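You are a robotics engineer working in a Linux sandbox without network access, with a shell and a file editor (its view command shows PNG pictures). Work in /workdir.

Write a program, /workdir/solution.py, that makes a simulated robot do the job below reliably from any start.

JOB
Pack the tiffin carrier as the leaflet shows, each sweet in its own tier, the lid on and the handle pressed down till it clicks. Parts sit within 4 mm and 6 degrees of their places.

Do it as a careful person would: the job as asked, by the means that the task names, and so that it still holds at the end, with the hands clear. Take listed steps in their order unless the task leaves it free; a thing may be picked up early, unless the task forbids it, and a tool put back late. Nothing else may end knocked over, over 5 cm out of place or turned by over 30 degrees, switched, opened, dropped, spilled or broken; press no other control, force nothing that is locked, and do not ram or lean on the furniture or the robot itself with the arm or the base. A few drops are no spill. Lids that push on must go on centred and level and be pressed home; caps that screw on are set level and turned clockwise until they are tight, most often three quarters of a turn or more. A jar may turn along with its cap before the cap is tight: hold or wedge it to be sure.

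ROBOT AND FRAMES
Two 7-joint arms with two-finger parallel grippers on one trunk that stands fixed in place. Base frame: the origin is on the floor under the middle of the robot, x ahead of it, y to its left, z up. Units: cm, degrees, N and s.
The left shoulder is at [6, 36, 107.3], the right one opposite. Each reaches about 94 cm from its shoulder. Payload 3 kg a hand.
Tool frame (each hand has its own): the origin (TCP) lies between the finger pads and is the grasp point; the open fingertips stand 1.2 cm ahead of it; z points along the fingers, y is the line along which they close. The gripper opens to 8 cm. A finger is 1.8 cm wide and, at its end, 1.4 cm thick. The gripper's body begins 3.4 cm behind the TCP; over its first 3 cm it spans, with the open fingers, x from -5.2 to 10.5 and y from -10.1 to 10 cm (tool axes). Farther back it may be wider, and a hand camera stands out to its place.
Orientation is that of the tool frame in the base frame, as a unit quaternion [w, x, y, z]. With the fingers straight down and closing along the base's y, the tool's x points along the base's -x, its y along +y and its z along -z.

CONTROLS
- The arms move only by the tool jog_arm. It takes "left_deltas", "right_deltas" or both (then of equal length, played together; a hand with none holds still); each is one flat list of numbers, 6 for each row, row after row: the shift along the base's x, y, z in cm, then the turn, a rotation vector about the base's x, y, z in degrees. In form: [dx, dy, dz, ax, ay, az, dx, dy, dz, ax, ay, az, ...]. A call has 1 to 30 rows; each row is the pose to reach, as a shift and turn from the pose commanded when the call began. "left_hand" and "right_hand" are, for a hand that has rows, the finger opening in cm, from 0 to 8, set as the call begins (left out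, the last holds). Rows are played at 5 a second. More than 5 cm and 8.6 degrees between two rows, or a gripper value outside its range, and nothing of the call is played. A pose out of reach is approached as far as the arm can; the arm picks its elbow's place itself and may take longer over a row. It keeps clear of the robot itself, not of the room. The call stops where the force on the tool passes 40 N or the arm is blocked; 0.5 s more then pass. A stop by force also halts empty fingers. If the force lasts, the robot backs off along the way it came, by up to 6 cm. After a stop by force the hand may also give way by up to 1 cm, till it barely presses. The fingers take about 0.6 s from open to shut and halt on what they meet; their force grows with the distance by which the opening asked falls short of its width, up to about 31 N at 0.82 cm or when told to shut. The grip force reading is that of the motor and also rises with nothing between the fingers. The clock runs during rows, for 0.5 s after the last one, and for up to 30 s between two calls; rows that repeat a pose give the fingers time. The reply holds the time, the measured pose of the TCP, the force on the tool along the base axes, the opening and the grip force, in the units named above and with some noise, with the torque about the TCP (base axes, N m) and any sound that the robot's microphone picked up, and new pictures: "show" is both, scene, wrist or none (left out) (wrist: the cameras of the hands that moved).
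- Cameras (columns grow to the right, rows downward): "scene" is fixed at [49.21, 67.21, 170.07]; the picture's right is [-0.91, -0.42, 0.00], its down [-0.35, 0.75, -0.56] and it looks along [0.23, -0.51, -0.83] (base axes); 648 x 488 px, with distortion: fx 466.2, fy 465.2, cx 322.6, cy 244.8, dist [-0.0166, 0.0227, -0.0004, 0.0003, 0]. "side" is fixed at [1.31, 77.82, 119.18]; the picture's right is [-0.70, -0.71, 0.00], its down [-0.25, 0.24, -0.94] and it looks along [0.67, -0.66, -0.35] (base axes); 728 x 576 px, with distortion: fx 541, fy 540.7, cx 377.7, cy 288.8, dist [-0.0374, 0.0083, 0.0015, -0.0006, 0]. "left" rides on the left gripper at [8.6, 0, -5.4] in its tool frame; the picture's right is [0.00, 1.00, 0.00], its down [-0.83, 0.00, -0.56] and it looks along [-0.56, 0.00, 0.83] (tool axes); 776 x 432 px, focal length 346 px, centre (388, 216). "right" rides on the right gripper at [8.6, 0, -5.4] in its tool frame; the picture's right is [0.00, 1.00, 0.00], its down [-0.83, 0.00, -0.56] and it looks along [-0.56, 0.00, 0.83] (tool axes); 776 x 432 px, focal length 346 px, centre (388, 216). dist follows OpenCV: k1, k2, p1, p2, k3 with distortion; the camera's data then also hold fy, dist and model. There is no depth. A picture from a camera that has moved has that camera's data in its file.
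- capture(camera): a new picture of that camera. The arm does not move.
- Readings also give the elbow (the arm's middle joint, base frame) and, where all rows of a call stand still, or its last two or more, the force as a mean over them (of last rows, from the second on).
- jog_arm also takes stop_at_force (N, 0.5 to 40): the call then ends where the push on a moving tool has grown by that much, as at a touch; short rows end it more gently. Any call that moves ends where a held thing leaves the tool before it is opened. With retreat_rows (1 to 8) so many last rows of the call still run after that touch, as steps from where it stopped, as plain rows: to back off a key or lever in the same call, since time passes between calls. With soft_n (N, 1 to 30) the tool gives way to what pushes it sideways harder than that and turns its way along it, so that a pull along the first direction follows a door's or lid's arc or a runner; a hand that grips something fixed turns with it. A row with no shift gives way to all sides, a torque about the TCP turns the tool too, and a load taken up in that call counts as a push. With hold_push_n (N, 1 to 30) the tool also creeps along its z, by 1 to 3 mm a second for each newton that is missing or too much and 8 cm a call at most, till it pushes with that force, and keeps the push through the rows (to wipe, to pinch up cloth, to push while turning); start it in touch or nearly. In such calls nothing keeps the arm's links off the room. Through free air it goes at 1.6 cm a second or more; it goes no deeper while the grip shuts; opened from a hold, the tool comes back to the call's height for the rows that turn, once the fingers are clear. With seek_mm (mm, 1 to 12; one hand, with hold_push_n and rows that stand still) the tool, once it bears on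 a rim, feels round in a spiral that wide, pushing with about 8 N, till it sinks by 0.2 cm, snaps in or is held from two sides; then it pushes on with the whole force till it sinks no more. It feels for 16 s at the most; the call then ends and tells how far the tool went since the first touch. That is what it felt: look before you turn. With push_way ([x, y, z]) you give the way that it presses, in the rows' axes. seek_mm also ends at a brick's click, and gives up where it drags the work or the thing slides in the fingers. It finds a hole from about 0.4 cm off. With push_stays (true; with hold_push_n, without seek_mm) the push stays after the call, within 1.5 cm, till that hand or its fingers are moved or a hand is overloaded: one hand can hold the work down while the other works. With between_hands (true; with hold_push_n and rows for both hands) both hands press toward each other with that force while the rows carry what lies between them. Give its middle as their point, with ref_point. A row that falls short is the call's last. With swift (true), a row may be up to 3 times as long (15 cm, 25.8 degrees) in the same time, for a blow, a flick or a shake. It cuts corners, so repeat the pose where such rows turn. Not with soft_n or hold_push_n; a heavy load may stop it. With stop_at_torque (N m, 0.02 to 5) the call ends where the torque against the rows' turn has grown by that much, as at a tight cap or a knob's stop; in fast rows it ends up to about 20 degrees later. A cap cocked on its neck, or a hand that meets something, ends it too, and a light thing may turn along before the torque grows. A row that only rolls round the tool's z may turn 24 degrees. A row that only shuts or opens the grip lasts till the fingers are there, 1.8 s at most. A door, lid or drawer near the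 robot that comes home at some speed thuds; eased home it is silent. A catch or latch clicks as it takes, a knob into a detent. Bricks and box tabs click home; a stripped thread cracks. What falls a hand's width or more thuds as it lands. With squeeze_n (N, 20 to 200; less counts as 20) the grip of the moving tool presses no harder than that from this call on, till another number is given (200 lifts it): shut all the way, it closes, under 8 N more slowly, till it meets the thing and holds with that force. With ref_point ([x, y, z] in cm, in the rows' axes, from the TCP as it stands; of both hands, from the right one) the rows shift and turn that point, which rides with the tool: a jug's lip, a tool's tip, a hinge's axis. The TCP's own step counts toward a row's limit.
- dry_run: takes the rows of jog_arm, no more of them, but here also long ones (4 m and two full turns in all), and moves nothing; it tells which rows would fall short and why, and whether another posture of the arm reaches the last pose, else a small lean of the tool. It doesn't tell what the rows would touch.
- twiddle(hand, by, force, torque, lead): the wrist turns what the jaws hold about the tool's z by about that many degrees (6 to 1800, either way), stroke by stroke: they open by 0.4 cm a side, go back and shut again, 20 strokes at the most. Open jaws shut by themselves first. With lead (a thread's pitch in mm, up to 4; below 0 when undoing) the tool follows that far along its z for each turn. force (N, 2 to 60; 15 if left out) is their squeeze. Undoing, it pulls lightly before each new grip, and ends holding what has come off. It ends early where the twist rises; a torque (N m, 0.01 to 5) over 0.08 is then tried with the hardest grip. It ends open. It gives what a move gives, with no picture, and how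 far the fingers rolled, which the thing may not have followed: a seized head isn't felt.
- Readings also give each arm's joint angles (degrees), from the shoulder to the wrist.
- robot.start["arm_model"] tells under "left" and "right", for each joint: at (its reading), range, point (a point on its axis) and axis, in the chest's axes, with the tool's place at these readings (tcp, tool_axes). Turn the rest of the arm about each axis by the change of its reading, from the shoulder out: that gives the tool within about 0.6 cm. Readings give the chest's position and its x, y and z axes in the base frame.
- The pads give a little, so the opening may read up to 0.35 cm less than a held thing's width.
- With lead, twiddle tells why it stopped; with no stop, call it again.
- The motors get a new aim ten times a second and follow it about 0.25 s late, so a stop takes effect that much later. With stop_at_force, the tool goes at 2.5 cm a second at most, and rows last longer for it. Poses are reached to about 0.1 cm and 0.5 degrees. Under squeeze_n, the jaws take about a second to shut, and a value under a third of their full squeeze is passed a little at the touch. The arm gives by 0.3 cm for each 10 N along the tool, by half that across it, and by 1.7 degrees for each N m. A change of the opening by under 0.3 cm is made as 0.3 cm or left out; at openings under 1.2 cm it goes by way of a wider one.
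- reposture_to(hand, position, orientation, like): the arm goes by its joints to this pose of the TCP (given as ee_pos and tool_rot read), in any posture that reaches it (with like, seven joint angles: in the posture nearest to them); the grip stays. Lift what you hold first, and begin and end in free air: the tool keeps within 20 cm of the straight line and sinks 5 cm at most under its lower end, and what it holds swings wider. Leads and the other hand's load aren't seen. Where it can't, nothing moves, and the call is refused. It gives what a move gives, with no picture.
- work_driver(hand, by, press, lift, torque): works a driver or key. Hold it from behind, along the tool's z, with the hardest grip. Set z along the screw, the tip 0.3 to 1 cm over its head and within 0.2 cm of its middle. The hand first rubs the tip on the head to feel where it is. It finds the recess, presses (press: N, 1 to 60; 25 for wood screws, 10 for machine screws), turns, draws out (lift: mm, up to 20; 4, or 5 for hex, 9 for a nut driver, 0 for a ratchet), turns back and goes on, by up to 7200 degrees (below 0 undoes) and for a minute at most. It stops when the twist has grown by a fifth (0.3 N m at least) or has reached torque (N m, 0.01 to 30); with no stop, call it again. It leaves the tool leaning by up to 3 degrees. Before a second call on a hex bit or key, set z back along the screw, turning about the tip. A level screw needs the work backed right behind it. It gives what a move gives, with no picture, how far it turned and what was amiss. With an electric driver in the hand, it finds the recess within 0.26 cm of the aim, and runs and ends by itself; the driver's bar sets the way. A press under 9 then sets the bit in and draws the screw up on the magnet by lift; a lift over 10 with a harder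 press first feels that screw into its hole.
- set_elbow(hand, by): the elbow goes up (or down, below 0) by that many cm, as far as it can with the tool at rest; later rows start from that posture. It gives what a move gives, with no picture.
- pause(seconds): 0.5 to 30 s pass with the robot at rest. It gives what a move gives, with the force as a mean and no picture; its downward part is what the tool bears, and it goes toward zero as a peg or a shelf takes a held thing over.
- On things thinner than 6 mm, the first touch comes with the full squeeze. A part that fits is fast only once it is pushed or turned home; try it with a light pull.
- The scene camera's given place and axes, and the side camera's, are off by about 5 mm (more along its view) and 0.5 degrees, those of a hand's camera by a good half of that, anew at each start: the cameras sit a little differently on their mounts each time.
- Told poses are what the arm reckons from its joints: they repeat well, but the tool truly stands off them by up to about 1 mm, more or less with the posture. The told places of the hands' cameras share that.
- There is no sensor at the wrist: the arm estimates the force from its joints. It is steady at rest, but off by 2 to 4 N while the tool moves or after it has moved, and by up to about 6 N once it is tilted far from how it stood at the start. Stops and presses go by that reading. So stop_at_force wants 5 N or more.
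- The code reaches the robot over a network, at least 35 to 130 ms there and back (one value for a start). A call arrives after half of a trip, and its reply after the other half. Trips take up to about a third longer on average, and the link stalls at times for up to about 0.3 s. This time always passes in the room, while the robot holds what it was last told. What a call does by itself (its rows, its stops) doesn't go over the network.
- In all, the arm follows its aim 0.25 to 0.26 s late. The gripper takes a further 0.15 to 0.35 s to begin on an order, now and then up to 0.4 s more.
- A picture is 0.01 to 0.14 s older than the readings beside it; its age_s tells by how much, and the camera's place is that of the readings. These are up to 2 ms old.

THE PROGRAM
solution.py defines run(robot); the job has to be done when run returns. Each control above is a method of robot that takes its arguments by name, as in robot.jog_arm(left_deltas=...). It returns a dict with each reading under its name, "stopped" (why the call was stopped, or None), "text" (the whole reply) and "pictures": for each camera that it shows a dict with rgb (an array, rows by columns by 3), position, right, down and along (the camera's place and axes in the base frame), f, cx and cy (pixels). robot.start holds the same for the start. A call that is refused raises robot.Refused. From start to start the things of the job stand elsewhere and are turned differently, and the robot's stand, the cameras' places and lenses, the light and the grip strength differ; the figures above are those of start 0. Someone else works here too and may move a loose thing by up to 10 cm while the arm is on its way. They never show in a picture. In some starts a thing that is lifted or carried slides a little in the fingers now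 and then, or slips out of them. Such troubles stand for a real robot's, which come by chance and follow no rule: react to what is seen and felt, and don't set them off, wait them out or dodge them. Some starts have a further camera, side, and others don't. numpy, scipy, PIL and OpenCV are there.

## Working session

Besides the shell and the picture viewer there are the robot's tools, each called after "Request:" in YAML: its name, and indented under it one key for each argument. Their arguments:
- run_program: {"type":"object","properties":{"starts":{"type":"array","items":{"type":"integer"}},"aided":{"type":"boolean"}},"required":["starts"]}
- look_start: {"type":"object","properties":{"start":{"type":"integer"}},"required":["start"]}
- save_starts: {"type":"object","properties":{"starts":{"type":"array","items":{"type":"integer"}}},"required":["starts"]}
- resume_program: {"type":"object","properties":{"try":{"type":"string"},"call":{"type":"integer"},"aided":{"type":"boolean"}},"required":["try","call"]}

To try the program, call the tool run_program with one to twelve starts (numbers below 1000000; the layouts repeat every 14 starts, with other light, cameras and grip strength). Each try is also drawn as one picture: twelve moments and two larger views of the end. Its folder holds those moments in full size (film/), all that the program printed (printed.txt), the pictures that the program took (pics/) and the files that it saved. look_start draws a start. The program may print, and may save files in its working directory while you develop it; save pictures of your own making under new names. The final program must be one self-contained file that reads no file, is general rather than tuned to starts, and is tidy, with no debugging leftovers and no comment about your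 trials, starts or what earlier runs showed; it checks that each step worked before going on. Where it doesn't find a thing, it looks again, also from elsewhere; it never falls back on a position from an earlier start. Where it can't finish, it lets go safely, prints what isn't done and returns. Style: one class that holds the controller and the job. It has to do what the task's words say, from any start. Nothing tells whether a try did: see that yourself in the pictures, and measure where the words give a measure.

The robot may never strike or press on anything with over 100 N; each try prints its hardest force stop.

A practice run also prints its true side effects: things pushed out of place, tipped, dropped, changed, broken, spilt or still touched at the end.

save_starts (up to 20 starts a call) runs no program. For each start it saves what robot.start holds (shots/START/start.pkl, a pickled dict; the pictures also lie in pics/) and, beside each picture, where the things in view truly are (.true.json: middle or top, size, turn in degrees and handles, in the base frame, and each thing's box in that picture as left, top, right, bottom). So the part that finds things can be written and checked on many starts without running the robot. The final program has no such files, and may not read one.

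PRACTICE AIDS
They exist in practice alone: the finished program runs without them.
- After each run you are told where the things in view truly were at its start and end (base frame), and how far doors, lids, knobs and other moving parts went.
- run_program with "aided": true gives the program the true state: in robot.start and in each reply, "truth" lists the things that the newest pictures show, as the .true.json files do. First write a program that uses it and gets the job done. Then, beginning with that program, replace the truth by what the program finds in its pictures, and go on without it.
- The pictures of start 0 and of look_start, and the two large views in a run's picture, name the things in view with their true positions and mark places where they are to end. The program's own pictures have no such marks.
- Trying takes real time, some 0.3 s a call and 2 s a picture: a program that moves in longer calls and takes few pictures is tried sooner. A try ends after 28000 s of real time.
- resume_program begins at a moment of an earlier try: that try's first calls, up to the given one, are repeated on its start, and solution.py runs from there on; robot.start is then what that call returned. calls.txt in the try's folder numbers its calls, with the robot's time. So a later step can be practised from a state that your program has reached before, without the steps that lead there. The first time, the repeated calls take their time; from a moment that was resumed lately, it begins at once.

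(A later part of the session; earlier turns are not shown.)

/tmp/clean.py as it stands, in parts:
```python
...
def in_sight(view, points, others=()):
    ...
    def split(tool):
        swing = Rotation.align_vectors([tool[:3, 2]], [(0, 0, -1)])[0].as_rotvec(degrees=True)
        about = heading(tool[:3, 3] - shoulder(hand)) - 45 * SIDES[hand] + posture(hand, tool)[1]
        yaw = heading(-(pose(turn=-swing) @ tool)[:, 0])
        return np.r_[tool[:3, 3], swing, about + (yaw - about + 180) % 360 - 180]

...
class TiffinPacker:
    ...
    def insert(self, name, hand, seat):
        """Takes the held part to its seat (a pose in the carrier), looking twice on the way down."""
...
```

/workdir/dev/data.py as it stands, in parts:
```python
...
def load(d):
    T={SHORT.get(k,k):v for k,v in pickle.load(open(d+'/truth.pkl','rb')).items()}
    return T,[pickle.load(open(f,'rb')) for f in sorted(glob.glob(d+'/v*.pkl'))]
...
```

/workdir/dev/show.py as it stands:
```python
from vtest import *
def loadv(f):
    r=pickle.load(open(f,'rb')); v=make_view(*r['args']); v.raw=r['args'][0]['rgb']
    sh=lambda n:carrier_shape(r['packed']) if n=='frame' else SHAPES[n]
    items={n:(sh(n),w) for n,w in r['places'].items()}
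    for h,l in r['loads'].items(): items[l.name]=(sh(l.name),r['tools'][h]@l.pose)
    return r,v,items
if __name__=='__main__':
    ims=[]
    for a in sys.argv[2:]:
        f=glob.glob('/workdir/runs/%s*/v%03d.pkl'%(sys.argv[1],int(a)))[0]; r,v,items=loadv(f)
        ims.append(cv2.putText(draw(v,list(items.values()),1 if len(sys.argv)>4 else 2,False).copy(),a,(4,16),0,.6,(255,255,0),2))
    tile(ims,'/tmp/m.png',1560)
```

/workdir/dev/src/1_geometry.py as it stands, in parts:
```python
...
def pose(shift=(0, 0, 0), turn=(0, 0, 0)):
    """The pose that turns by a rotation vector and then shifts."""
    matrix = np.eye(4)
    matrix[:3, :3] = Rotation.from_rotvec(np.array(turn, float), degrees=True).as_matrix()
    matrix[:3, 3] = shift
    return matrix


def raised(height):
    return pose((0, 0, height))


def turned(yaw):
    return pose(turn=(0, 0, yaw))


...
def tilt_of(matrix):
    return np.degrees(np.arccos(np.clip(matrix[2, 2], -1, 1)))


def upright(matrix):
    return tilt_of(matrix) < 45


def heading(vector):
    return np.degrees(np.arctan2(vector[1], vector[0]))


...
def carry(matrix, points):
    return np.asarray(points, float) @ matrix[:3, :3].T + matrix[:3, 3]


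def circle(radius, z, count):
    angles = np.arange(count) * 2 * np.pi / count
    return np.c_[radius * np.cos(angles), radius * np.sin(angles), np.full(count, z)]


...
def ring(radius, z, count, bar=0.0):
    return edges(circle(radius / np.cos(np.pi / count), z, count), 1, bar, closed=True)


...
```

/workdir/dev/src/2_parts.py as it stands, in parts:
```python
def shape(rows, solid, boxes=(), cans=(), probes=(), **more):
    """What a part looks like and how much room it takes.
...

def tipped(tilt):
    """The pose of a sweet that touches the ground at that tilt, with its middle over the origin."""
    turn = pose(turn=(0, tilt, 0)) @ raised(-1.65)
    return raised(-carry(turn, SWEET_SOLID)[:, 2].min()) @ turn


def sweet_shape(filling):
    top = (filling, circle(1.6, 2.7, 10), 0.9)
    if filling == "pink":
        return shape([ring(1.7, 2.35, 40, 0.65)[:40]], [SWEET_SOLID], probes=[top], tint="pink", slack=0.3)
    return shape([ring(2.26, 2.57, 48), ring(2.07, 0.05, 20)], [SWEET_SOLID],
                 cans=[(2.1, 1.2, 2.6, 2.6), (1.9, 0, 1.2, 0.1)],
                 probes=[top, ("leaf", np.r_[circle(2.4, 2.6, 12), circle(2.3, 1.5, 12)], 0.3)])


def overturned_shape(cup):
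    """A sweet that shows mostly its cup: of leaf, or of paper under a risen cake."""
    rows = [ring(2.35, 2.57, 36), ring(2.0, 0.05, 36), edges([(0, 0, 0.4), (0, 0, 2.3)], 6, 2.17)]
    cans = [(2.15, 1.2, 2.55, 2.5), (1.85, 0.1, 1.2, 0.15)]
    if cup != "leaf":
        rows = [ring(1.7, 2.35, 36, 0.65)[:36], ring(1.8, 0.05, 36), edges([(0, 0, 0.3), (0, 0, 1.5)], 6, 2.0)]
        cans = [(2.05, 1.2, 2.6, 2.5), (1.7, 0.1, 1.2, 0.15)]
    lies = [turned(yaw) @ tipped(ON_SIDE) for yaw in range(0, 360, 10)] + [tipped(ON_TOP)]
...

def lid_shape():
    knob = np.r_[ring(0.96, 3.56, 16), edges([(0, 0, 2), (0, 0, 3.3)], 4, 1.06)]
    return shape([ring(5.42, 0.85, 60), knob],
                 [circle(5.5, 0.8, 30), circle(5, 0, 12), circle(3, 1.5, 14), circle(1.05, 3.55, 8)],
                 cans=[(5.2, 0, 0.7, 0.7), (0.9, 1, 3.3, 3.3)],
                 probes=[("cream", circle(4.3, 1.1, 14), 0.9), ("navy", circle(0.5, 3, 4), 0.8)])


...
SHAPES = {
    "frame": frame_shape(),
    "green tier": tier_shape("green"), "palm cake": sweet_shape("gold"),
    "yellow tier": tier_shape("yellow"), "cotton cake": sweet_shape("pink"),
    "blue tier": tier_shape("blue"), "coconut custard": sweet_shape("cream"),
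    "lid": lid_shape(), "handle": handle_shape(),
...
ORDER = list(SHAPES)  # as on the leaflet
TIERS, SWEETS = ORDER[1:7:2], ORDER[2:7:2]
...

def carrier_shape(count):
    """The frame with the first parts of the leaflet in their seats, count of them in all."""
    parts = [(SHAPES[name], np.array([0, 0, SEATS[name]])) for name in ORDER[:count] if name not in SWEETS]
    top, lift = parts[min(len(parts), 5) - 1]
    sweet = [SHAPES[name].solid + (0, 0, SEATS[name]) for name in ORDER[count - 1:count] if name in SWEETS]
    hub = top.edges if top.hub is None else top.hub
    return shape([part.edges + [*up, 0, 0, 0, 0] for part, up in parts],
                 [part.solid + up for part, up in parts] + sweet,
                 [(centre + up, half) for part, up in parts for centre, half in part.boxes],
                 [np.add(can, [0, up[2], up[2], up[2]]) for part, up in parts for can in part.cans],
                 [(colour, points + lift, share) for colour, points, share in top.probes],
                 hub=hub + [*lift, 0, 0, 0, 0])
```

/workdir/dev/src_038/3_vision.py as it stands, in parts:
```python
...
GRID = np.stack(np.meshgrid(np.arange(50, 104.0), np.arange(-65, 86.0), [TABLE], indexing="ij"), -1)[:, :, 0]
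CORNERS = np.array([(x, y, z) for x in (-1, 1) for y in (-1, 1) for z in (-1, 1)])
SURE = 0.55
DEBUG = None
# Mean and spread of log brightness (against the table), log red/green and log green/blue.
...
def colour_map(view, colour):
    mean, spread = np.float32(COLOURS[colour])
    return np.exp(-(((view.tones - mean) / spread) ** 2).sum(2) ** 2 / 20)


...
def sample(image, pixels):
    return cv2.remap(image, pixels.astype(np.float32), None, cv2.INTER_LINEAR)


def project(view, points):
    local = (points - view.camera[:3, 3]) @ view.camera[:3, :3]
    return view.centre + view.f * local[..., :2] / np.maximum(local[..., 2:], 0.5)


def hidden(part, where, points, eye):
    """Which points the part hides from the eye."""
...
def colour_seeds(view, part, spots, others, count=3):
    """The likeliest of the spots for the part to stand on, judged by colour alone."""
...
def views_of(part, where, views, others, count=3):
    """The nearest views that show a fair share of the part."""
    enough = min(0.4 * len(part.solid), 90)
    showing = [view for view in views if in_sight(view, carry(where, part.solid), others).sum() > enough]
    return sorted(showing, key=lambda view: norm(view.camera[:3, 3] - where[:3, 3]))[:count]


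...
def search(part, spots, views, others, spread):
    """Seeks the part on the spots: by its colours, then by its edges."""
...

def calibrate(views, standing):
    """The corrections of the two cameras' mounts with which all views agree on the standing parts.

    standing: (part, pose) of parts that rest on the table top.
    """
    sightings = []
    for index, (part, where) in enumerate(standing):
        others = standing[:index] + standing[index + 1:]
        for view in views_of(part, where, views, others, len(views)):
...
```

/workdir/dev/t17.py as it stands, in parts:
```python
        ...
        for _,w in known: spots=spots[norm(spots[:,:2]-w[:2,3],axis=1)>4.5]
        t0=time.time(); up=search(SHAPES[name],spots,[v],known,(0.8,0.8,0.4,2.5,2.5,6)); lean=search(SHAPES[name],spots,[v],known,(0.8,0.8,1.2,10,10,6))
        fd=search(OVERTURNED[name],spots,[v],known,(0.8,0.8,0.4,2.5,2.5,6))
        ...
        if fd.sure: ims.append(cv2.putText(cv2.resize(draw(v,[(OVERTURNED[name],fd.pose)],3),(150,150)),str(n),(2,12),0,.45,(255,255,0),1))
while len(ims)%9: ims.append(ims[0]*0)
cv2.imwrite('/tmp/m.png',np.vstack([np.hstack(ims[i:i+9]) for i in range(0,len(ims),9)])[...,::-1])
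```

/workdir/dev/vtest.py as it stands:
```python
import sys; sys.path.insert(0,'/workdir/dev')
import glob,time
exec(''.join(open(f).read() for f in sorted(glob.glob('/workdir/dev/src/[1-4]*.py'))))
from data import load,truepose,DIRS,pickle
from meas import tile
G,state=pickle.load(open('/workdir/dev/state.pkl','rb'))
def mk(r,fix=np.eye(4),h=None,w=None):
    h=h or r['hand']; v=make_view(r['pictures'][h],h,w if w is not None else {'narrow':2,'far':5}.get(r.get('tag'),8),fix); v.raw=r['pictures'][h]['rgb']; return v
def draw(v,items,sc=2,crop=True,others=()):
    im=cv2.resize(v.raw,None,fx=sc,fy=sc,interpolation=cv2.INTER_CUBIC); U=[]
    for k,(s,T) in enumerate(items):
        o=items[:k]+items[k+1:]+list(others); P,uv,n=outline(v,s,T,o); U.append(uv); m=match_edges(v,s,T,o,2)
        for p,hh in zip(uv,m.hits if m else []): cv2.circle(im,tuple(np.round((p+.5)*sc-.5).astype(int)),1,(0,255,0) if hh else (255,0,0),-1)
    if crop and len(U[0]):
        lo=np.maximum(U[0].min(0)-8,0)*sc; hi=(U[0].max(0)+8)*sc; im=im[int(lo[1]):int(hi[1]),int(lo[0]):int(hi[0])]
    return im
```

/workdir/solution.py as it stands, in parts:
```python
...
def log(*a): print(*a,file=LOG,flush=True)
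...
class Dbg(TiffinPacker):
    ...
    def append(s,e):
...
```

```bash
cd /workdir/dev; cp src_038/2_parts.py src/2_parts.py; cat > ed.py <<'E'
def edit(p,pairs):
    s=open(p).read()
    for a,b in pairs:
        assert s.count(a)==1,(p,s.count(a),a); s=s.replace(a,b)
    open(p,'w').write(s)
E
python - <<'E'
from ed import edit
s=open('src/2_parts.py').read()
old=s[s.index('def sweet_shape'):s.index('def lid_shape')]
edit('src/2_parts.py',[(old,'''def sweet_shape(filling):
    """Its pieces are the cup and the filling, each as a colour and the cans that it fills."""
    solid = [circle(2.45, 2.6, 14), circle(2, 0, 10), circle(1, 3.3, 4)]
    top = (filling, circle(1.6, 2.7, 10), 0.9)
    if filling == "pink":
        pieces = [("cream", [(1.8, 0, 0.8, 0), (2.1, 0.8, 1.7, 0.8)]),
                  ("pink", [(2.25, 1.7, 2.8, 1.7), (1.6, 2.8, 3.4, 3.4)])]
        return shape([ring(1.7, 2.35, 40, 0.65)[:40]], solid, probes=[top], tint="pink", slack=0.3,
                     pieces=pieces)
    pieces = [("leaf", [(2.05, 0, 1.3, 0), (2.3, 1.3, 2.6, 1.3)]), (filling, [(2.1, 2.6, 2.7, 2.6)])]
    return shape([ring(2.26, 2.57, 48), ring(2.07, 0.05, 20)], solid, pieces=pieces,
                 cans=[(2.1, 1.2, 2.6, 2.6), (1.9, 0, 1.2, 0.1)],
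                 probes=[top, ("leaf", np.r_[circle(2.4, 2.6, 12), circle(2.3, 1.5, 12)], 0.3)])


'''),
('''def carrier_shape(count):''','''def tipped(tilt):
    """The pose of a sweet that touches the ground at that tilt, with its middle over the origin."""
    turn = pose(turn=(0, tilt, 0)) @ raised(-1.65)
    return raised(-carry(turn, SHAPES[SWEETS[0]].solid)[:, 2].min()) @ turn


def carrier_shape(count):''')])
edit('src/3_vision.py',[('''def calibrate(views, standing):''','''def cover_scores(part, wheres, view, shifts):
    """How well a sweet's pieces cover their colours in the view, for each of its poses and each shift."""
    eye = view.camera[:3, 3]
    points = carry(wheres[0], (0, 0, 1.65)) + PATCH @ view.camera[:3, :2].T
    pixels = project(view, points + shifts[:, None])
    shown = np.hstack([sample(colour_map(view, colour), pixels) for colour, _ in part.pieces])
    expected = []
    for where in wheres:
        cup, top = (hidden(Record(boxes=[], cans=cans), where, 2 * points - eye, eye) for _, cans in part.pieces)
        top &= ~cup | (carry(inv(where), eye)[2] > 2.6)
        expected.append(np.r_[cup & ~top, top])
    overlap = np.float32(expected) @ shown.T
    return overlap / (np.sum(expected, 1)[:, None] + shown.sum(1) - overlap)


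def search_any_way_up(part, spots, views, others):
    """Seeks a sweet that stands, leans or lies overturned, by the coloured areas of its pieces."""
    blobs = [shape([part.edges], [part.solid], probes=[(colour, circle(1, 2, 8), 0.8)]) for colour, _ in part.pieces]
    best = Record(sure=0)
    for _, spot, view in (seed for view in views for blob in blobs for seed in colour_seeds(view, blob, spots, others)):
        around = project(view, carry(spot, circle(4, 0, 24)))[None]
        board, wood = (sample(colour_map(view, colour), around).sum() for colour in ("board", "wood"))
        spot, near = raised(BOARD * (board > wood)) @ spot, views_of(part, spot, views, others, 2) or [view]
        for step in (0.5, 0.15):
            shifts = np.c_[SQUARE * step, np.zeros(len(SQUARE))]
            scores = np.mean([cover_scores(part, spot @ LIES, view, shifts) for view in near], 0)
            lie, shift = np.unravel_index(scores.argmax(), scores.shape)
            spot = pose(shifts[shift]) @ spot
        if scores.max() > best.sure:
            best = Record(sure=scores.max(), pose=spot @ LIES[lie])
    return best


def calibrate(views, standing):'''),
('''SURE = 0.55
''','''SQUARE = np.array(list(product(range(-4, 5), repeat=2)))
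PATCH = np.array([point for point in product(np.arange(-4, 4.1, 0.3), repeat=2) if norm(point) < 4])
BOARD = 0.8  # thickness of the board on which sweets may lie
ON_SIDE, ON_TOP = 73, 180  # the tilts at which an overturned sweet comes to rest
LIES = np.array([tipped(0), tipped(ON_TOP), *(turned(yaw) @ tipped(20) for yaw in range(0, 360, 45)),
                 *(turned(yaw) @ tipped(ON_SIDE) for yaw in range(0, 360, 10))])
SURE = 0.55
''')])
s=open('t17.py').read()
a=s.index("        t0=time.time()"); b=s.index("while len(ims)")
s=s[:a]+'''        t0=time.time(); fd=search_any_way_up(SHAPES[name],spots,[v],known)
        s='%s %d d%.0f %.1fs sure %.2f'%(name[:6],n,norm(v.camera[:3,3]-t['centre']),time.time()-t0,fd.sure)
        if fd.sure: s+=' err %s tilt %.0f/%d head %.0f/%s'%((carry(fd.pose,(0,0,1.65))-t['centre']).round(1),tilt_of(fd.pose),t['tilt'],heading(fd.pose[:,2]),hd)
        print(s)
'''
open('t17.py','w').write(s)
E
OMP_NUM_THREADS=1 python t17.py
```

```text
palm c 51 d24 0.2s sure 0.46 err [ 21.7 -26.6  -0.2] tilt 20/73 head 0/-45
palm c 55 d24 0.2s sure 0.48 err [-0. -0. -0.] tilt 73/73 head -50/-45
palm c 59 d23 0.2s sure 0.55 err [ 26.1 -23.8  -0. ] tilt 73/73 head -20/-45
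palm c 82 d15 0.2s sure 0.51 err [ 0.1 -0.   0. ] tilt 180/180 head 0/None
palm c 86 d50 0.3s sure 0.47 err [0.1 0.2 0. ] tilt 180/180 head 0/None
palm c 93 d25 0.2s sure 0.47 err [-0.2  0.2  0. ] tilt 180/180 head 0/None
palm c 97 d24 0.2s sure 0.48 err [-0.  -0.2  0. ] tilt 180/180 head 0/None
palm c 101 d25 0.2s sure 0.54 err [ 25.2 -22.4   0.8] tilt 73/180 head -20/None
cotton 126 d15 0.3s sure 0.82 err [0.  0.2 0.1] tilt 73/73 head 150/135
cotton 130 d45 0.2s sure 0.74 err [-0.1  0.   0.1] tilt 73/73 head 130/135
cotton 138 d25 0.2s sure 0.76 err [-0.2  0.   0.1] tilt 73/73 head 120/135
cotton 142 d24 0.2s sure 0.76 err [-0.1  0.   0.1] tilt 73/73 head 130/135
cotton 146 d24 0.2s sure 0.75 err [-0.1  0.   0.1] tilt 73/73 head 140/135
coconu 169 d14 0.2s sure 0.47 err [ 0.  -0.1  0.1] tilt 73/73 head -90/-90
coconu 173 d47 0.3s sure 0.60 err [ 0.3 -0.1  0.1] tilt 73/73 head -80/-90
coconu 176 d51 0.3s sure 0.64 err [0.1 0.1 0.1] tilt 73/73 head -100/-90
coconu 180 d24 0.2s sure 0.68 err [-0.2  0.1  0.1] tilt 73/73 head -90/-90
coconu 184 d24 0.2s sure 0.61 err [ 0.  -0.1  0.1] tilt 73/73 head -100/-90
coconu 188 d23 0.2s sure 0.55 err [40.9 -7.2  0.1] tilt 73/73 head 160/-90
coconu 213 d14 0.2s sure 0.62 err [-0.6  0.5  0. ] tilt 180/180 head 0/None
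coconu 217 d48 0.3s sure 0.60 err [ 0.1 -0.1  0. ] tilt 180/180 head 0/None
coconu 220 d51 0.3s sure 0.57 err [24.3 16.4  0.8] tilt 73/180 head 80/None
coconu 224 d25 0.2s sure 0.61 err [ 0.1 -0.1  0. ] tilt 180/180 head 0/None
coconu 228 d24 0.2s sure 0.50 err [ 0.  -0.2  0. ] tilt 180/180 head 0/None
coconu 232 d24 0.2s sure 0.55 err [41.  -5.6  0.8] tilt 73/180 head 160/None
```

```bash
cd /workdir/dev; cat > /tmp/s.py <<'E'
import sys; sys.path.insert(0,'/workdir/dev')
from show import *
import re
np.set_printoptions(precision=2,suppress=True)
def cup(v,c):
    px=project(v,c+PATCH*0.55@v.camera[:3,:2].T)[None]; t=sample(v.tones,px)[0]; g=(t[:,1]<0.02)&(t[:,2]>0.45)
    return t[g], sample(colour_map(v,'leaf'),px)[0][g]
for n in (55,82,97,169,180,228):
    r,v,items=loadv('/workdir/runs/047_start6/v%03d.pkl'%n); t,m=cup(v,np.array(r['truth']['palm cake' if n<110 else 'coconut custard']['centre'])); print(n,np.percentile(t,[10,50,90],axis=0).T.round(2).tolist(),m.mean().round(2))
T=[]
for d in sorted(glob.glob('/workdir/runs/0[34][57]_start*'))+sorted(glob.glob('/workdir/runs/025_start*')):
    L=open(d+'/log.txt').read(); tt=[]
    for n in re.findall(r'obs c(\d+) (?:palm cake|coconut custard) err',L)[:1]+re.findall(r'load c(\d+) (?:coconut custard)',L)[:1]:
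        try: r,v,items=loadv(d+'/v%03d.pkl'%int(n))
        except Exception: continue
        for nm in ('palm cake','coconut custard'):
            if nm in r['truth']:
                c=np.array(r['truth'][nm]['centre'])
                if in_sight(v,c[None])[0] and norm(c-v.camera[:3,3])<30: tt.append(cup(v,c)[0])
    if tt and len(np.vstack(tt))>20: T.append(np.median(np.vstack(tt),0))
T=np.array(T); print(len(T),np.percentile(T,[0,10,50,90,100],axis=0).T)
E
OMP_NUM_THREADS=1 python /tmp/s.py
```

```text
55 [[0.58, 0.7, 0.81], [-0.44, -0.4, -0.3], [0.51, 0.97, 1.18]] 0.8
82 [[0.42, 0.65, 0.7], [-0.49, -0.44, -0.4], [0.93, 1.06, 1.25]] 0.7
97 [[0.45, 0.6, 0.64], [-0.48, -0.44, -0.4], [1.1, 1.16, 1.48]] 0.71
169 [[0.27, 0.63, 0.71], [-0.45, -0.42, -0.33], [0.96, 1.1, 1.56]] 0.74
180 [[0.43, 0.63, 0.67], [-0.46, -0.43, -0.37], [0.87, 1.1, 1.2]] 0.76
228 [[0.67, 0.75, 0.8], [-0.49, -0.44, -0.4], [1.11, 1.23, 1.34]] 0.64Traceback (most recent call last):
  File "/tmp/s.py", line 12, in <module>
    L=open(d+'/log.txt').read(); tt=[]
      ~~~~^^^^^^^^^^^^^^
FileNotFoundError: [Errno 2] No such file or directory: '/workdir/runs/035_start58/log.txt'
```

```bash
cd /workdir/dev; python - <<'E'
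from ed import edit
edit('src/3_vision.py',[('''    shown = np.hstack([sample(colour_map(view, colour), pixels) for colour, _ in part.pieces])
''','''    ground = np.maximum(*(sample(colour_map(view, colour), pixels) for colour in ("wood", "board")))
    shown = np.hstack([sample(colour_map(view, colour), pixels) > np.maximum(ground, 0.3)
                       for colour, _ in part.pieces])
'''),('''    overlap = np.float32(expected) @ shown.T''','''    overlap = np.float32(expected) @ np.float32(shown).T''')])
E
OMP_NUM_THREADS=1 python t17.py | cut -c1-90
```

```text
palm c 51 d24 0.3s sure 0.74 err [-0.1 -0.2 -0. ] tilt 73/73 head -40/-45
palm c 55 d24 0.3s sure 0.82 err [-0.1  0.1 -0. ] tilt 73/73 head -40/-45
palm c 59 d23 0.2s sure 0.79 err [ 0.2  0.1 -0. ] tilt 73/73 head -40/-45
palm c 82 d15 0.2s sure 0.92 err [ 0.1 -0.   0. ] tilt 180/180 head 0/None
palm c 86 d50 0.3s sure 0.78 err [-0.2 -0.2  0. ] tilt 180/180 head 0/None
palm c 93 d25 0.3s sure 0.85 err [-0.1 -0.   0. ] tilt 180/180 head 0/None
palm c 97 d24 0.3s sure 0.86 err [-0.2 -0.2  0. ] tilt 180/180 head 0/None
palm c 101 d25 0.2s sure 0.85 err [-0.1  0.2  0. ] tilt 180/180 head 0/None
cotton 126 d15 0.3s sure 0.84 err [0.  0.2 0.1] tilt 73/73 head 150/135
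cotton 130 d45 0.2s sure 0.76 err [-0.1  0.   0.1] tilt 73/73 head 130/135
cotton 138 d25 0.2s sure 0.79 err [0.  0.2 0.1] tilt 73/73 head 130/135
cotton 142 d24 0.2s sure 0.78 err [-0.1  0.   0.1] tilt 73/73 head 130/135
cotton 146 d24 0.2s sure 0.77 err [0.  0.  0.1] tilt 73/73 head 130/135
coconu 169 d14 0.2s sure 0.54 err [ 0.  -0.2  0.1] tilt 73/73 head -90/-90
coconu 173 d47 0.3s sure 0.77 err [ 0.3 -0.1  0.1] tilt 73/73 head -80/-90
coconu 176 d51 0.3s sure 0.72 err [0.  0.1 0.1] tilt 73/73 head -90/-90
coconu 180 d24 0.3s sure 0.82 err [-0.2  0.1  0.1] tilt 73/73 head -90/-90
coconu 184 d24 0.3s sure 0.70 err [-0.1 -0.1  0.1] tilt 73/73 head -100/-90
coconu 188 d23 0.3s sure 0.71 err [ 0.  -0.1  0.1] tilt 73/73 head -90/-90
coconu 213 d14 0.3s sure 0.86 err [-0.5  0.4  0. ] tilt 180/180 head 0/None
coconu 217 d48 0.3s sure 0.78 err [ 0.1 -0.1  0. ] tilt 180/180 head 0/None
coconu 220 d51 0.3s sure 0.80 err [ 0.1 -0.2  0. ] tilt 180/180 head 0/None
coconu 224 d25 0.3s sure 0.83 err [ 0.  -0.1  0. ] tilt 180/180 head 0/None
coconu 228 d24 0.2s sure 0.76 err [ 0.  -0.2  0. ] tilt 180/180 head 0/None
coconu 232 d24 0.2s sure 0.75 err [0.1 0.2 0. ] tilt 180/180 head 0/None
```

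```bash
cd /workdir/dev; python - <<'E'
from ed import edit
s=open('src/3_vision.py').read()
old=s[s.index('def cover_scores'):s.index('def calibrate(')]
edit('src/3_vision.py',[(old,'''def cover_scores(part, wheres, view, others, shifts):
    """How well a sweet's pieces cover their colours in the view, for each of its poses and each shift."""
    eye = view.camera[:3, 3]
    points = carry(wheres[0], (0, 0, 1.65)) + PATCH @ view.camera[:3, :2].T
    points = points[in_sight(view, points, others)]
    if len(points) < len(PATCH) / 2:
        return np.zeros((len(wheres), len(shifts)))
    pixels, behind, expected = project(view, points + shifts[:, None]), 2 * points - eye, []
    ground = np.maximum(*(sample(colour_map(view, colour), pixels) for colour in ("wood", "board")))
    shown = np.hstack([sample(colour_map(view, colour), pixels) > np.maximum(ground, 0.3)
                       for colour, _ in part.pieces])
    for where in wheres:
        cup, top = (hidden(Record(boxes=[], cans=cans), where, behind, eye) for _, cans in part.pieces)
        top &= ~cup | (carry(inv(where), eye)[2] > 2.6)
        expected.append(np.r_[cup & ~top, top])
    overlap = np.float32(expected) @ np.float32(shown).T
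    return overlap / (np.sum(expected, 1)[:, None] + shown.sum(1) - overlap + 1)


def search_any_way_up(part, spots, views, others):
    """Seeks a sweet that stands, leans or lies overturned, by the coloured areas of its pieces."""
    best = Record(sure=0)
    for view, (colour, _) in product(views, part.pieces):
        blob = shape([part.edges], [part.solid], probes=[(colour, circle(1, 2, 8), 0.8)])
        for _, spot, _ in colour_seeds(view, blob, spots, others):
            around = project(view, carry(spot, circle(4, 0, 24)))[None]
            board, wood = (sample(colour_map(view, ground), around).sum() for ground in ("board", "wood"))
            spot = raised(BOARD * (board > wood)) @ spot
            for step in (0.5, 0.15):
                scores = cover_scores(part, spot @ LIES, view, others, step * SQUARE)
                lie, shift = np.unravel_index(scores.argmax(), scores.shape)
                spot = pose(step * SQUARE[shift]) @ spot
            if scores.max() > best.sure:
                best = Record(sure=scores.max(), pose=spot @ LIES[lie])
    return best


'''),('''SQUARE = np.array(list(product(range(-4, 5), repeat=2)))''','''SQUARE = np.array(list(product(range(-4, 5), range(-4, 5), [0])))''')])
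E
cat > t18.py <<'E'
from show import *
import re
res=[]
for d in sorted(glob.glob('/workdir/runs/%s_start*'%sys.argv[1])):
    fs=sorted(glob.glob(d+'/v*.pkl'))
    for f in fs[6:]:
        r=pickle.load(open(f,'rb')); name=ORDER[min(r['packed'],8)]
        if name not in SWEETS or r['loads']: continue
        r,v,items=loadv(f); t=r['truth'].get(name)
        known=[x for k,x in items.items() if k!=name]; spots=GRID[GRID[...,0]>54.5]
        for _,w in known: spots=spots[norm(spots[:,:2]-w[:2,3],axis=1)>4.5]
        fd=search_any_way_up(SHAPES[name],spots,[v],known)
        if fd.sure and not upright(fd.pose):
            res.append(fd.sure)
            if fd.sure>0.55: print(f[14:],name,'%.2f'%fd.sure,fd.pose[:3,3].round(0),round(tilt_of(fd.pose)),t and (t['centre'],t['tilt']))
        else: res.append(0)
print(len(res),np.sort(res)[-8:].round(2))
E
export OMP_NUM_THREADS=1; (python t18.py 045 > /tmp/a.txt 2>&1 &  python t18.py 037 > /tmp/b.txt 2>&1; python t17.py > /tmp/c.txt; wait); cat /tmp/a.txt /tmp/b.txt | cut -c1-140; awk '{printf "%s:%s ", $(NF>9&&$2=="c"?3:2), $0~/sure/?substr($0,index($0,"sure")+5,4):""}' /tmp/c.txt
```

```text
045_start100/v048.pkl palm cake 0.61 [105.  31.  74.] 73 ([71.2, -18.1, 73.6], 0)
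045_start100/v072.pkl palm cake 0.69 [83. 21. 74.] 73 ([58.0, 11.0, 73.6], 0)
045_start100/v074.pkl palm cake 0.61 [103.  31.  74.] 73 ([58.0, 11.0, 73.6], 0)
045_start100/v177.pkl cotton cake 0.58 [88.  6. 75.] 180 ([82.5, 24.8, 79.3], 0)
045_start101/v072.pkl palm cake 0.75 [ 65. -17.  74.] 73 ([66.0, -19.3, 74.1], 14)
045_start101/v078.pkl palm cake 0.69 [56.  5. 74.] 73 ([66.0, -19.3, 74.1], 14)
045_start101/v101.pkl palm cake 0.65 [102.  20.  74.] 73 ([58.1, -13.7, 73.6], 0)
045_start101/v107.pkl palm cake 0.69 [55. -6. 75.] 73 ([58.1, -13.7, 73.6], 0)
045_start102/v069.pkl palm cake 0.72 [59. 15. 75.] 180 ([74.7, -31.9, 73.6], 0)
045_start102/v071.pkl palm cake 0.57 [59. 12. 74.] 73 ([74.7, -31.9, 73.6], 0)
045_start102/v075.pkl palm cake 0.68 [100.  -9.  74.] 73 ([74.7, -31.9, 73.6], 0)
045_start102/v110.pkl palm cake 0.75 [76. 79. 74.] 73 ([62.1, 16.2, 74.6], 0)
045_start102/v153.pkl cotton cake 0.75 [ 78. -48.  74.] 73 ([59.9, -9.9, 74.4], 0)
045_start102/v181.pkl cotton cake 0.64 [ 75. -47.  74.] 73 ([62.2, 16.3, 79.3], 0)
045_start102/v223.pkl coconut custard 0.70 [ 55. -32.  74.] 73 ([74.9, -22.6, 73.6], 0)
045_start102/v248.pkl coconut custard 0.56 [74. 51. 74.] 73 ([62.2, 16.2, 84.1], 0)
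045_start103/v066.pkl palm cake 0.60 [ 73. -49.  74.] 73 ([67.9, 6.7, 73.6], 0)
045_start103/v105.pkl palm cake 0.60 [94. 81. 74.] 73 ([66.9, 59.9, 74.6], 0)
045_start103/v148.pkl cotton cake 0.66 [ 88. -46.  74.] 73 ([57.7, -11.5, 73.6], 0)
045_start104/v068.pkl palm cake 0.59 [ 80. -57.  74.] 73 ([65.7, -15.0, 74.4], 0)
045_start94/v071.pkl palm cake 0.57 [ 79. -57.  74.] 73 ([67.2, -24.3, 74.4], 0)
045_start94/v118.pkl palm cake 0.66 [54. 37. 74.] 73 ([64.1, 14.0, 74.6], 0)
045_start94/v270.pkl coconut custard 0.67 [69. 50. 74.] 73 ([64.1, 14.0, 84.1], 0)
045_start95/v084.pkl palm cake 0.56 [ 79. -54.  75.] 180 ([61.1, 2.8, 74.1], 13)
045_start95/v086.pkl palm cake 0.64 [104.  15.  74.] 73 ([61.1, 2.8, 74.1], 13)
045_start95/v092.pkl palm cake 0.73 [74.  1. 74.] 73 ([61.1, 2.8, 74.1], 13)
045_start96/v079.pkl palm cake 0.61 [ 74. -54.  74.] 73 ([68.6, -33.7, 73.6], 0)
045_start96/v083.pkl palm cake 0.74 [56. -9. 74.] 73 ([68.6, -33.7, 73.6], 0)
045_start96/v085.pkl palm cake 0.64 [ 68. -19.  74.] 73 ([68.6, -33.7, 73.6], 0)
045_start96/v103.pkl palm cake 0.61 [ 79. -55.  74.] 73 ([58.1, -13.0, 73.6], 0)
045_start96/v109.pkl palm cake 0.78 [83. -9. 74.] 73 ([58.1, -13.0, 73.6], 0)
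045_start97/v045.pkl palm cake 0.65 [100.  13.  74.] 73 ([58.3, -25.1, 74.0], 13)
045_start97/v047.pkl palm cake 0.59 [ 78. -55.  74.] 73 ([58.3, -25.1, 74.0], 13)
045_start97/v053.pkl palm cake 0.75 [ 60. -55.  74.] 73 ([58.3, -25.1, 74.0], 13)
045_start97/v079.pkl palm cake 0.63 [100.  13.  74.] 73 ([77.6, 39.4, 73.6], 0)
045_start97/v122.pkl palm cake 0.63 [81. 11. 74.] 73 ([78.6, 12.1, 74.5], 0)
045_start98/v076.pkl palm cake 0.81 [ 54. -14.  74.] 73 ([61.5, -35.6, 73.6], 0)
045_start98/v114.pkl palm cake 0.88 [66. 25. 75.] 180 ([71.1, 3.0, 74.6], 0)
045_start99/v086.pkl palm cake 0.58 [66. 13. 74.] 73 ([62.9, -25.4, 74.1], 14)
045_start99/v088.pkl palm cake 0.63 [ 73. -50.  74.] 73 ([62.9, -25.4, 74.1], 14)
045_start99/v092.pkl palm cake 0.68 [53. -5. 74.] 73 ([62.9, -25.4, 74.1], 14)
045_start99/v130.pkl palm cake 0.62 [55. 36. 74.] 73 ([67.8, 8.2, 74.6], 0)
045_start99/v152.pkl palm cake 0.87 [65. 10. 74.] 73 ([68.1, 7.8, 74.6], 0)
045_start99/v223.pkl cotton cake 0.57 [79. 47. 74.] 73 ([67.8, 7.9, 79.3], 0)
195 [0.75 0.75 0.75 0.75 0.78 0.81 0.87 0.88]
037_start53/v074.pkl palm cake 0.60 [102.  27.  74.] 73 ([61.1, 2.8, 74.1], 13)
037_start53/v076.pkl palm cake 0.64 [103.  15.  74.] 73 ([61.1, 2.8, 74.1], 13)
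037_start53/v082.pkl palm cake 0.63 [75.  4. 74.] 73 ([61.1, 2.8, 74.1], 13)
037_start55/v061.pkl palm cake 0.62 [ 72. -53.  74.] 73 ([58.3, -25.1, 74.0], 13)
037_start55/v136.pkl palm cake 0.59 [81. 10. 74.] 73 ([78.8, 12.1, 74.5], 0)
037_start58/v053.pkl palm cake 0.62 [105.  31.  74.] 73 ([71.2, -18.1, 73.6], 0)
037_start58/v059.pkl palm cake 0.71 [ 54. -22.  74.] 73 ([71.2, -18.1, 73.6], 0)
037_start58/v077.pkl palm cake 0.61 [104.  31.  74.] 73 ([59.0, -12.8, 73.6], 0)
037_start58/v115.pkl palm cake 0.66 [81.  4. 75.] 180 ([82.5, 24.8, 74.5], 0)
037_start58/v183.pkl cotton cake 0.57 [88.  6. 75.] 180 ([82.4, 24.9, 79.3], 0)
037_start68/v073.pkl palm cake 0.64 [104.  16.  74.] 73 ([68.6, -33.7, 73.6], 0)
037_start68/v075.pkl palm cake 0.64 [66. 22. 74.] 73 ([68.6, -33.7, 73.6], 0)
037_start68/v099.pkl palm cake 0.62 [66. 22. 74.] 73 ([58.1, -13.0, 73.6], 0)
037_start68/v185.pkl cotton cake 0.88 [58. 10. 74.] 73 ([78.5, 13.0, 73.6], 0)
037_start69/v048.pkl palm cake 0.60 [100.  13.  74.] 73 ([58.3, -25.1, 74.0], 13)
037_start69/v050.pkl palm cake 0.61 [81.  7. 74.] 73 ([58.3, -25.1, 74.0], 13)
037_start69/v056.pkl palm cake 0.80 [ 56. -53.  74.] 73 ([58.3, -25.1, 74.0], 13)
037_start69/v079.pkl palm cake 0.58 [96. 75. 74.] 73 ([77.7, 39.7, 73.6], 0)
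037_start70/v068.pkl palm cake 0.72 [70. -0. 75.] 180 ([61.5, -35.6, 73.6], 0)
037_start70/v074.pkl palm cake 0.72 [ 54. -12.  74.] 73 ([61.5, -35.6, 73.6], 0)
037_start70/v104.pkl palm cake 0.85 [68.  5. 74.] 73 ([70.9, 3.1, 74.6], 0)
037_start71/v065.pkl palm cake 0.62 [84. 79. 74.] 73 ([62.9, -25.4, 74.1], 14)
037_start71/v067.pkl palm cake 0.60 [ 73. -50.  74.] 73 ([62.9, -25.4, 74.1], 14)
037_start71/v071.pkl palm cake 0.67 [64.  2. 74.] 73 ([62.9, -25.4, 74.1], 14)
037_start71/v123.pkl palm cake 0.72 [65.  9. 74.] 73 ([67.9, 8.0, 74.6], 0)
150 [0.67 0.71 0.72 0.72 0.72 0.8  0.85 0.88]
51:0.76 55:0.82 59:0.79 82:0.92 86:0.77 93:0.84 97:0.85 101:0.85 126:0.83 130:0.75 138:0.78 142:0.78 146:0.77 169:0.54 173:0.77 176:0.72 180:0.82 184:0.69 188:0.71 213:0.86 217:0.78 220:0.80 224:0.82 228:0.75 232:0.75 
```

```bash
cd /workdir/dev; python - <<'E'
from ed import edit
edit('src/3_vision.py',[('''    if len(points) < len(PATCH) / 2:''','''    if len(points) < 0.75 * len(PATCH):'''),
('''    return overlap / (np.sum(expected, 1)[:, None] + shown.sum(1) - overlap + 1)''',
'''    covered, filled = np.float32(expected).reshape(len(wheres), 2, -1).max(1), np.float32(ground < 0.15)
    return overlap / (covered.sum(1, keepdims=True) + (1 - covered) @ np.maximum(filled, shown.reshape(len(shifts), 2, -1).max(1)).T + 1)'''),
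('''np.arange(-4, 4.1, 0.3), repeat=2) if norm(point) < 4]''','''np.arange(-3.6, 3.7, 0.3), repeat=2) if norm(point) < 3.6]''')])
E
export OMP_NUM_THREADS=1; (python t18.py 045 > /tmp/a.txt 2>&1 &  python t18.py 037 > /tmp/b.txt 2>&1; python t17.py > /tmp/c.txt; wait); cat /tmp/a.txt /tmp/b.txt | cut -c1-110 | tail -22; python - <<'E'
import re
for l in open('/tmp/c.txt'):
    m=re.search(r'(\d+) d.*sure (\S+)(?: err \[(.*)\] tilt (\d+)/(\d+))?',l)
    bad=not m[3] or max(abs(float(x)) for x in m[3].split())>.45 or m[4]!=m[5]
    print(m[1]+':'+m[2]+'!'*bad,end=' ')
E
```

```text
037_start53/v230.pkl cotton cake 0.61 [74. 52. 75.] 180 ([64.9, 68.8, 79.3], 0)
037_start53/v335.pkl coconut custard 0.69 [89. 82. 74.] 73 ([64.9, 68.8, 84.1], 0)
037_start55/v061.pkl palm cake 0.61 [ 81. -59.  75.] 180 ([58.3, -25.1, 74.0], 13)
037_start63/v172.pkl cotton cake 0.70 [57. 26. 74.] 73 ([73.2, 69.7, 79.3], 0)
037_start63/v200.pkl cotton cake 0.70 [57. 26. 74.] 73 ([73.0, 70.1, 79.3], 0)
037_start68/v073.pkl palm cake 0.67 [91. 75. 74.] 73 ([68.6, -33.7, 73.6], 0)
037_start68/v209.pkl cotton cake 0.59 [99. 33. 74.] 73 ([65.2, 27.6, 79.3], 0)
037_start68/v231.pkl cotton cake 0.58 [100.  33.  74.] 73 ([64.9, 28.2, 79.3], 0)
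037_start68/v251.pkl cotton cake 0.58 [99. 33. 74.] 73 ([65.0, 27.9, 79.3], 0)
037_start68/v349.pkl coconut custard 0.62 [103.  33.  74.] 73 ([65.0, 27.8, 84.1], 0)
037_start69/v050.pkl palm cake 0.57 [ 76. -54.  74.] 73 ([58.3, -25.1, 74.0], 13)
037_start69/v079.pkl palm cake 0.66 [96. 75. 74.] 73 ([77.7, 39.7, 73.6], 0)
037_start69/v264.pkl coconut custard 0.70 [54. 18. 75.] 180 ([78.5, 12.3, 84.1], 0)
037_start70/v068.pkl palm cake 0.59 [91. 70. 74.] 73 ([61.5, -35.6, 73.6], 0)
037_start70/v104.pkl palm cake 0.57 [55. 32. 74.] 73 ([70.9, 3.1, 74.6], 0)
037_start70/v139.pkl cotton cake 0.55 [58. 70. 75.] 180 ([61.1, -12.4, 74.4], 0)
037_start70/v209.pkl coconut custard 0.68 [86. 71. 74.] 73 ([60.8, -21.0, 74.4], 0)
037_start70/v213.pkl coconut custard 0.61 [54.  1. 74.] 73 ([60.8, -21.0, 74.4], 0)
037_start71/v065.pkl palm cake 0.69 [83. 79. 74.] 73 ([62.9, -25.4, 74.1], 14)
037_start71/v190.pkl cotton cake 0.58 [83. 44. 74.] 73 ([67.9, 8.0, 79.3], 0)
037_start71/v281.pkl coconut custard 0.64 [ 58. -49.  75.] 73 ([67.8, 7.9, 84.1], 0)
150 [0.67 0.68 0.69 0.69 0.69 0.7  0.7  0.7 ]
51:0.76 55:0.83 59:0.81 82:0.89 86:0.81 93:0.85 97:0.85 101:0.86 126:0.83! 130:0.80 138:0.84 142:0.82 146:0.84 169:0.72 173:0.78 176:0.81 180:0.85 184:0.79 188:0.80 213:0.86! 217:0.81 220:0.82 224:0.84 228:0.81 232:0.82 
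```

```bash
cd /workdir/dev; python - <<'E'
from ed import edit
s=open('src/3_vision.py').read()
old=s[s.index('def cover_scores'):s.index('def search_any_way_up')]
edit('src/3_vision.py',[(old,'''def cover_scores(part, wheres, view, others, shifts):
    """For each of a sweet's poses and each shift, how well its pieces show their colours on bare ground."""
    eye = view.camera[:3, 3]
    points = carry(wheres[0], (0, 0, 1.65)) + PATCH @ view.camera[:3, :2].T
    points = points[in_sight(view, points, others)]
    if len(points) < 0.75 * len(PATCH):
        return np.zeros((len(wheres), len(shifts)))
    pixels, scores = project(view, points + shifts[:, None]), []
    colours = [colour for colour, _ in part.pieces] + ["wood", "board"]
    values = np.array([sample(colour_map(view, colour), pixels) for colour in colours])
    shown = np.where(values.max(0) > 0.15, values.argmax(0), -1)
    for where in wheres:
        cup, top = (hidden(Record(boxes=[], cans=cans), where, 2 * points - eye, eye)
                    for _, cans in part.pieces)
        top &= ~cup | (carry(inv(where), eye)[2] > 2.6)
        body = cup | top
        scores.append((shown[:, body] == top[body]).mean(1) * (shown[:, ~body] > 1).mean(1))
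    return np.array(scores)


'''),('''np.arange(-3.6, 3.7, 0.3), repeat=2) if norm(point) < 3.6]''','''np.arange(-3.6, 3.7, 0.3), repeat=2) if norm(point) < 3.8]''')])
E
cat > t19.sh <<'F'
export OMP_NUM_THREADS=1; (python t18.py 045 > /tmp/a.txt 2>&1 &  python t18.py 037 > /tmp/b.txt 2>&1; python t17.py > /tmp/c.txt; wait); cat /tmp/a.txt /tmp/b.txt | cut -c1-110 | tail -14; grep -hv start /tmp/a.txt; python - <<'E'
import re
for l in open('/tmp/c.txt'):
    m=re.search(r'(\d+) d.*sure (\S+)(?: err \[(.*)\] tilt (\d+)/(\d+))?',l)
    bad=not m[3] or max(abs(float(x)) for x in m[3].split())>.45 or m[4]!=m[5]
    print(m[1]+':'+m[2]+('!'+l[l.find('err'):].strip())*bad,end=' ')
E
F
bash t19.sh
```

```text
045_start102/v077.pkl palm cake 0.66 [ 75. -26.  74.] 73 ([74.7, -31.9, 73.6], 0)
045_start102/v110.pkl palm cake 0.61 [75. 77. 74.] 73 ([62.1, 16.2, 74.6], 0)
195 [0.48 0.5  0.5  0.52 0.52 0.55 0.61 0.66]
037_start68/v142.pkl palm cake 0.59 [ 71. -13.  74.] 73 ([65.1, 27.8, 74.5], 0)
150 [0.48 0.5  0.51 0.52 0.52 0.53 0.55 0.59]
195 [0.48 0.5  0.5  0.52 0.52 0.55 0.61 0.66]
51:0.86 55:0.88 59:0.87 82:0.93 86:0.76 93:0.87 97:0.87 101:0.88 126:0.81!err [-0.1  0.5  0.1] tilt 73/73 head 160/135 130:0.82 138:0.83 142:0.84 146:0.84 169:0.64 173:0.84 176:0.72 180:0.89 184:0.76 188:0.86 213:0.89!err [-0.6  0.5  0. ] tilt 180/180 head 0/None 217:0.73 220:0.72 224:0.86 228:0.79 232:0.80 
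```

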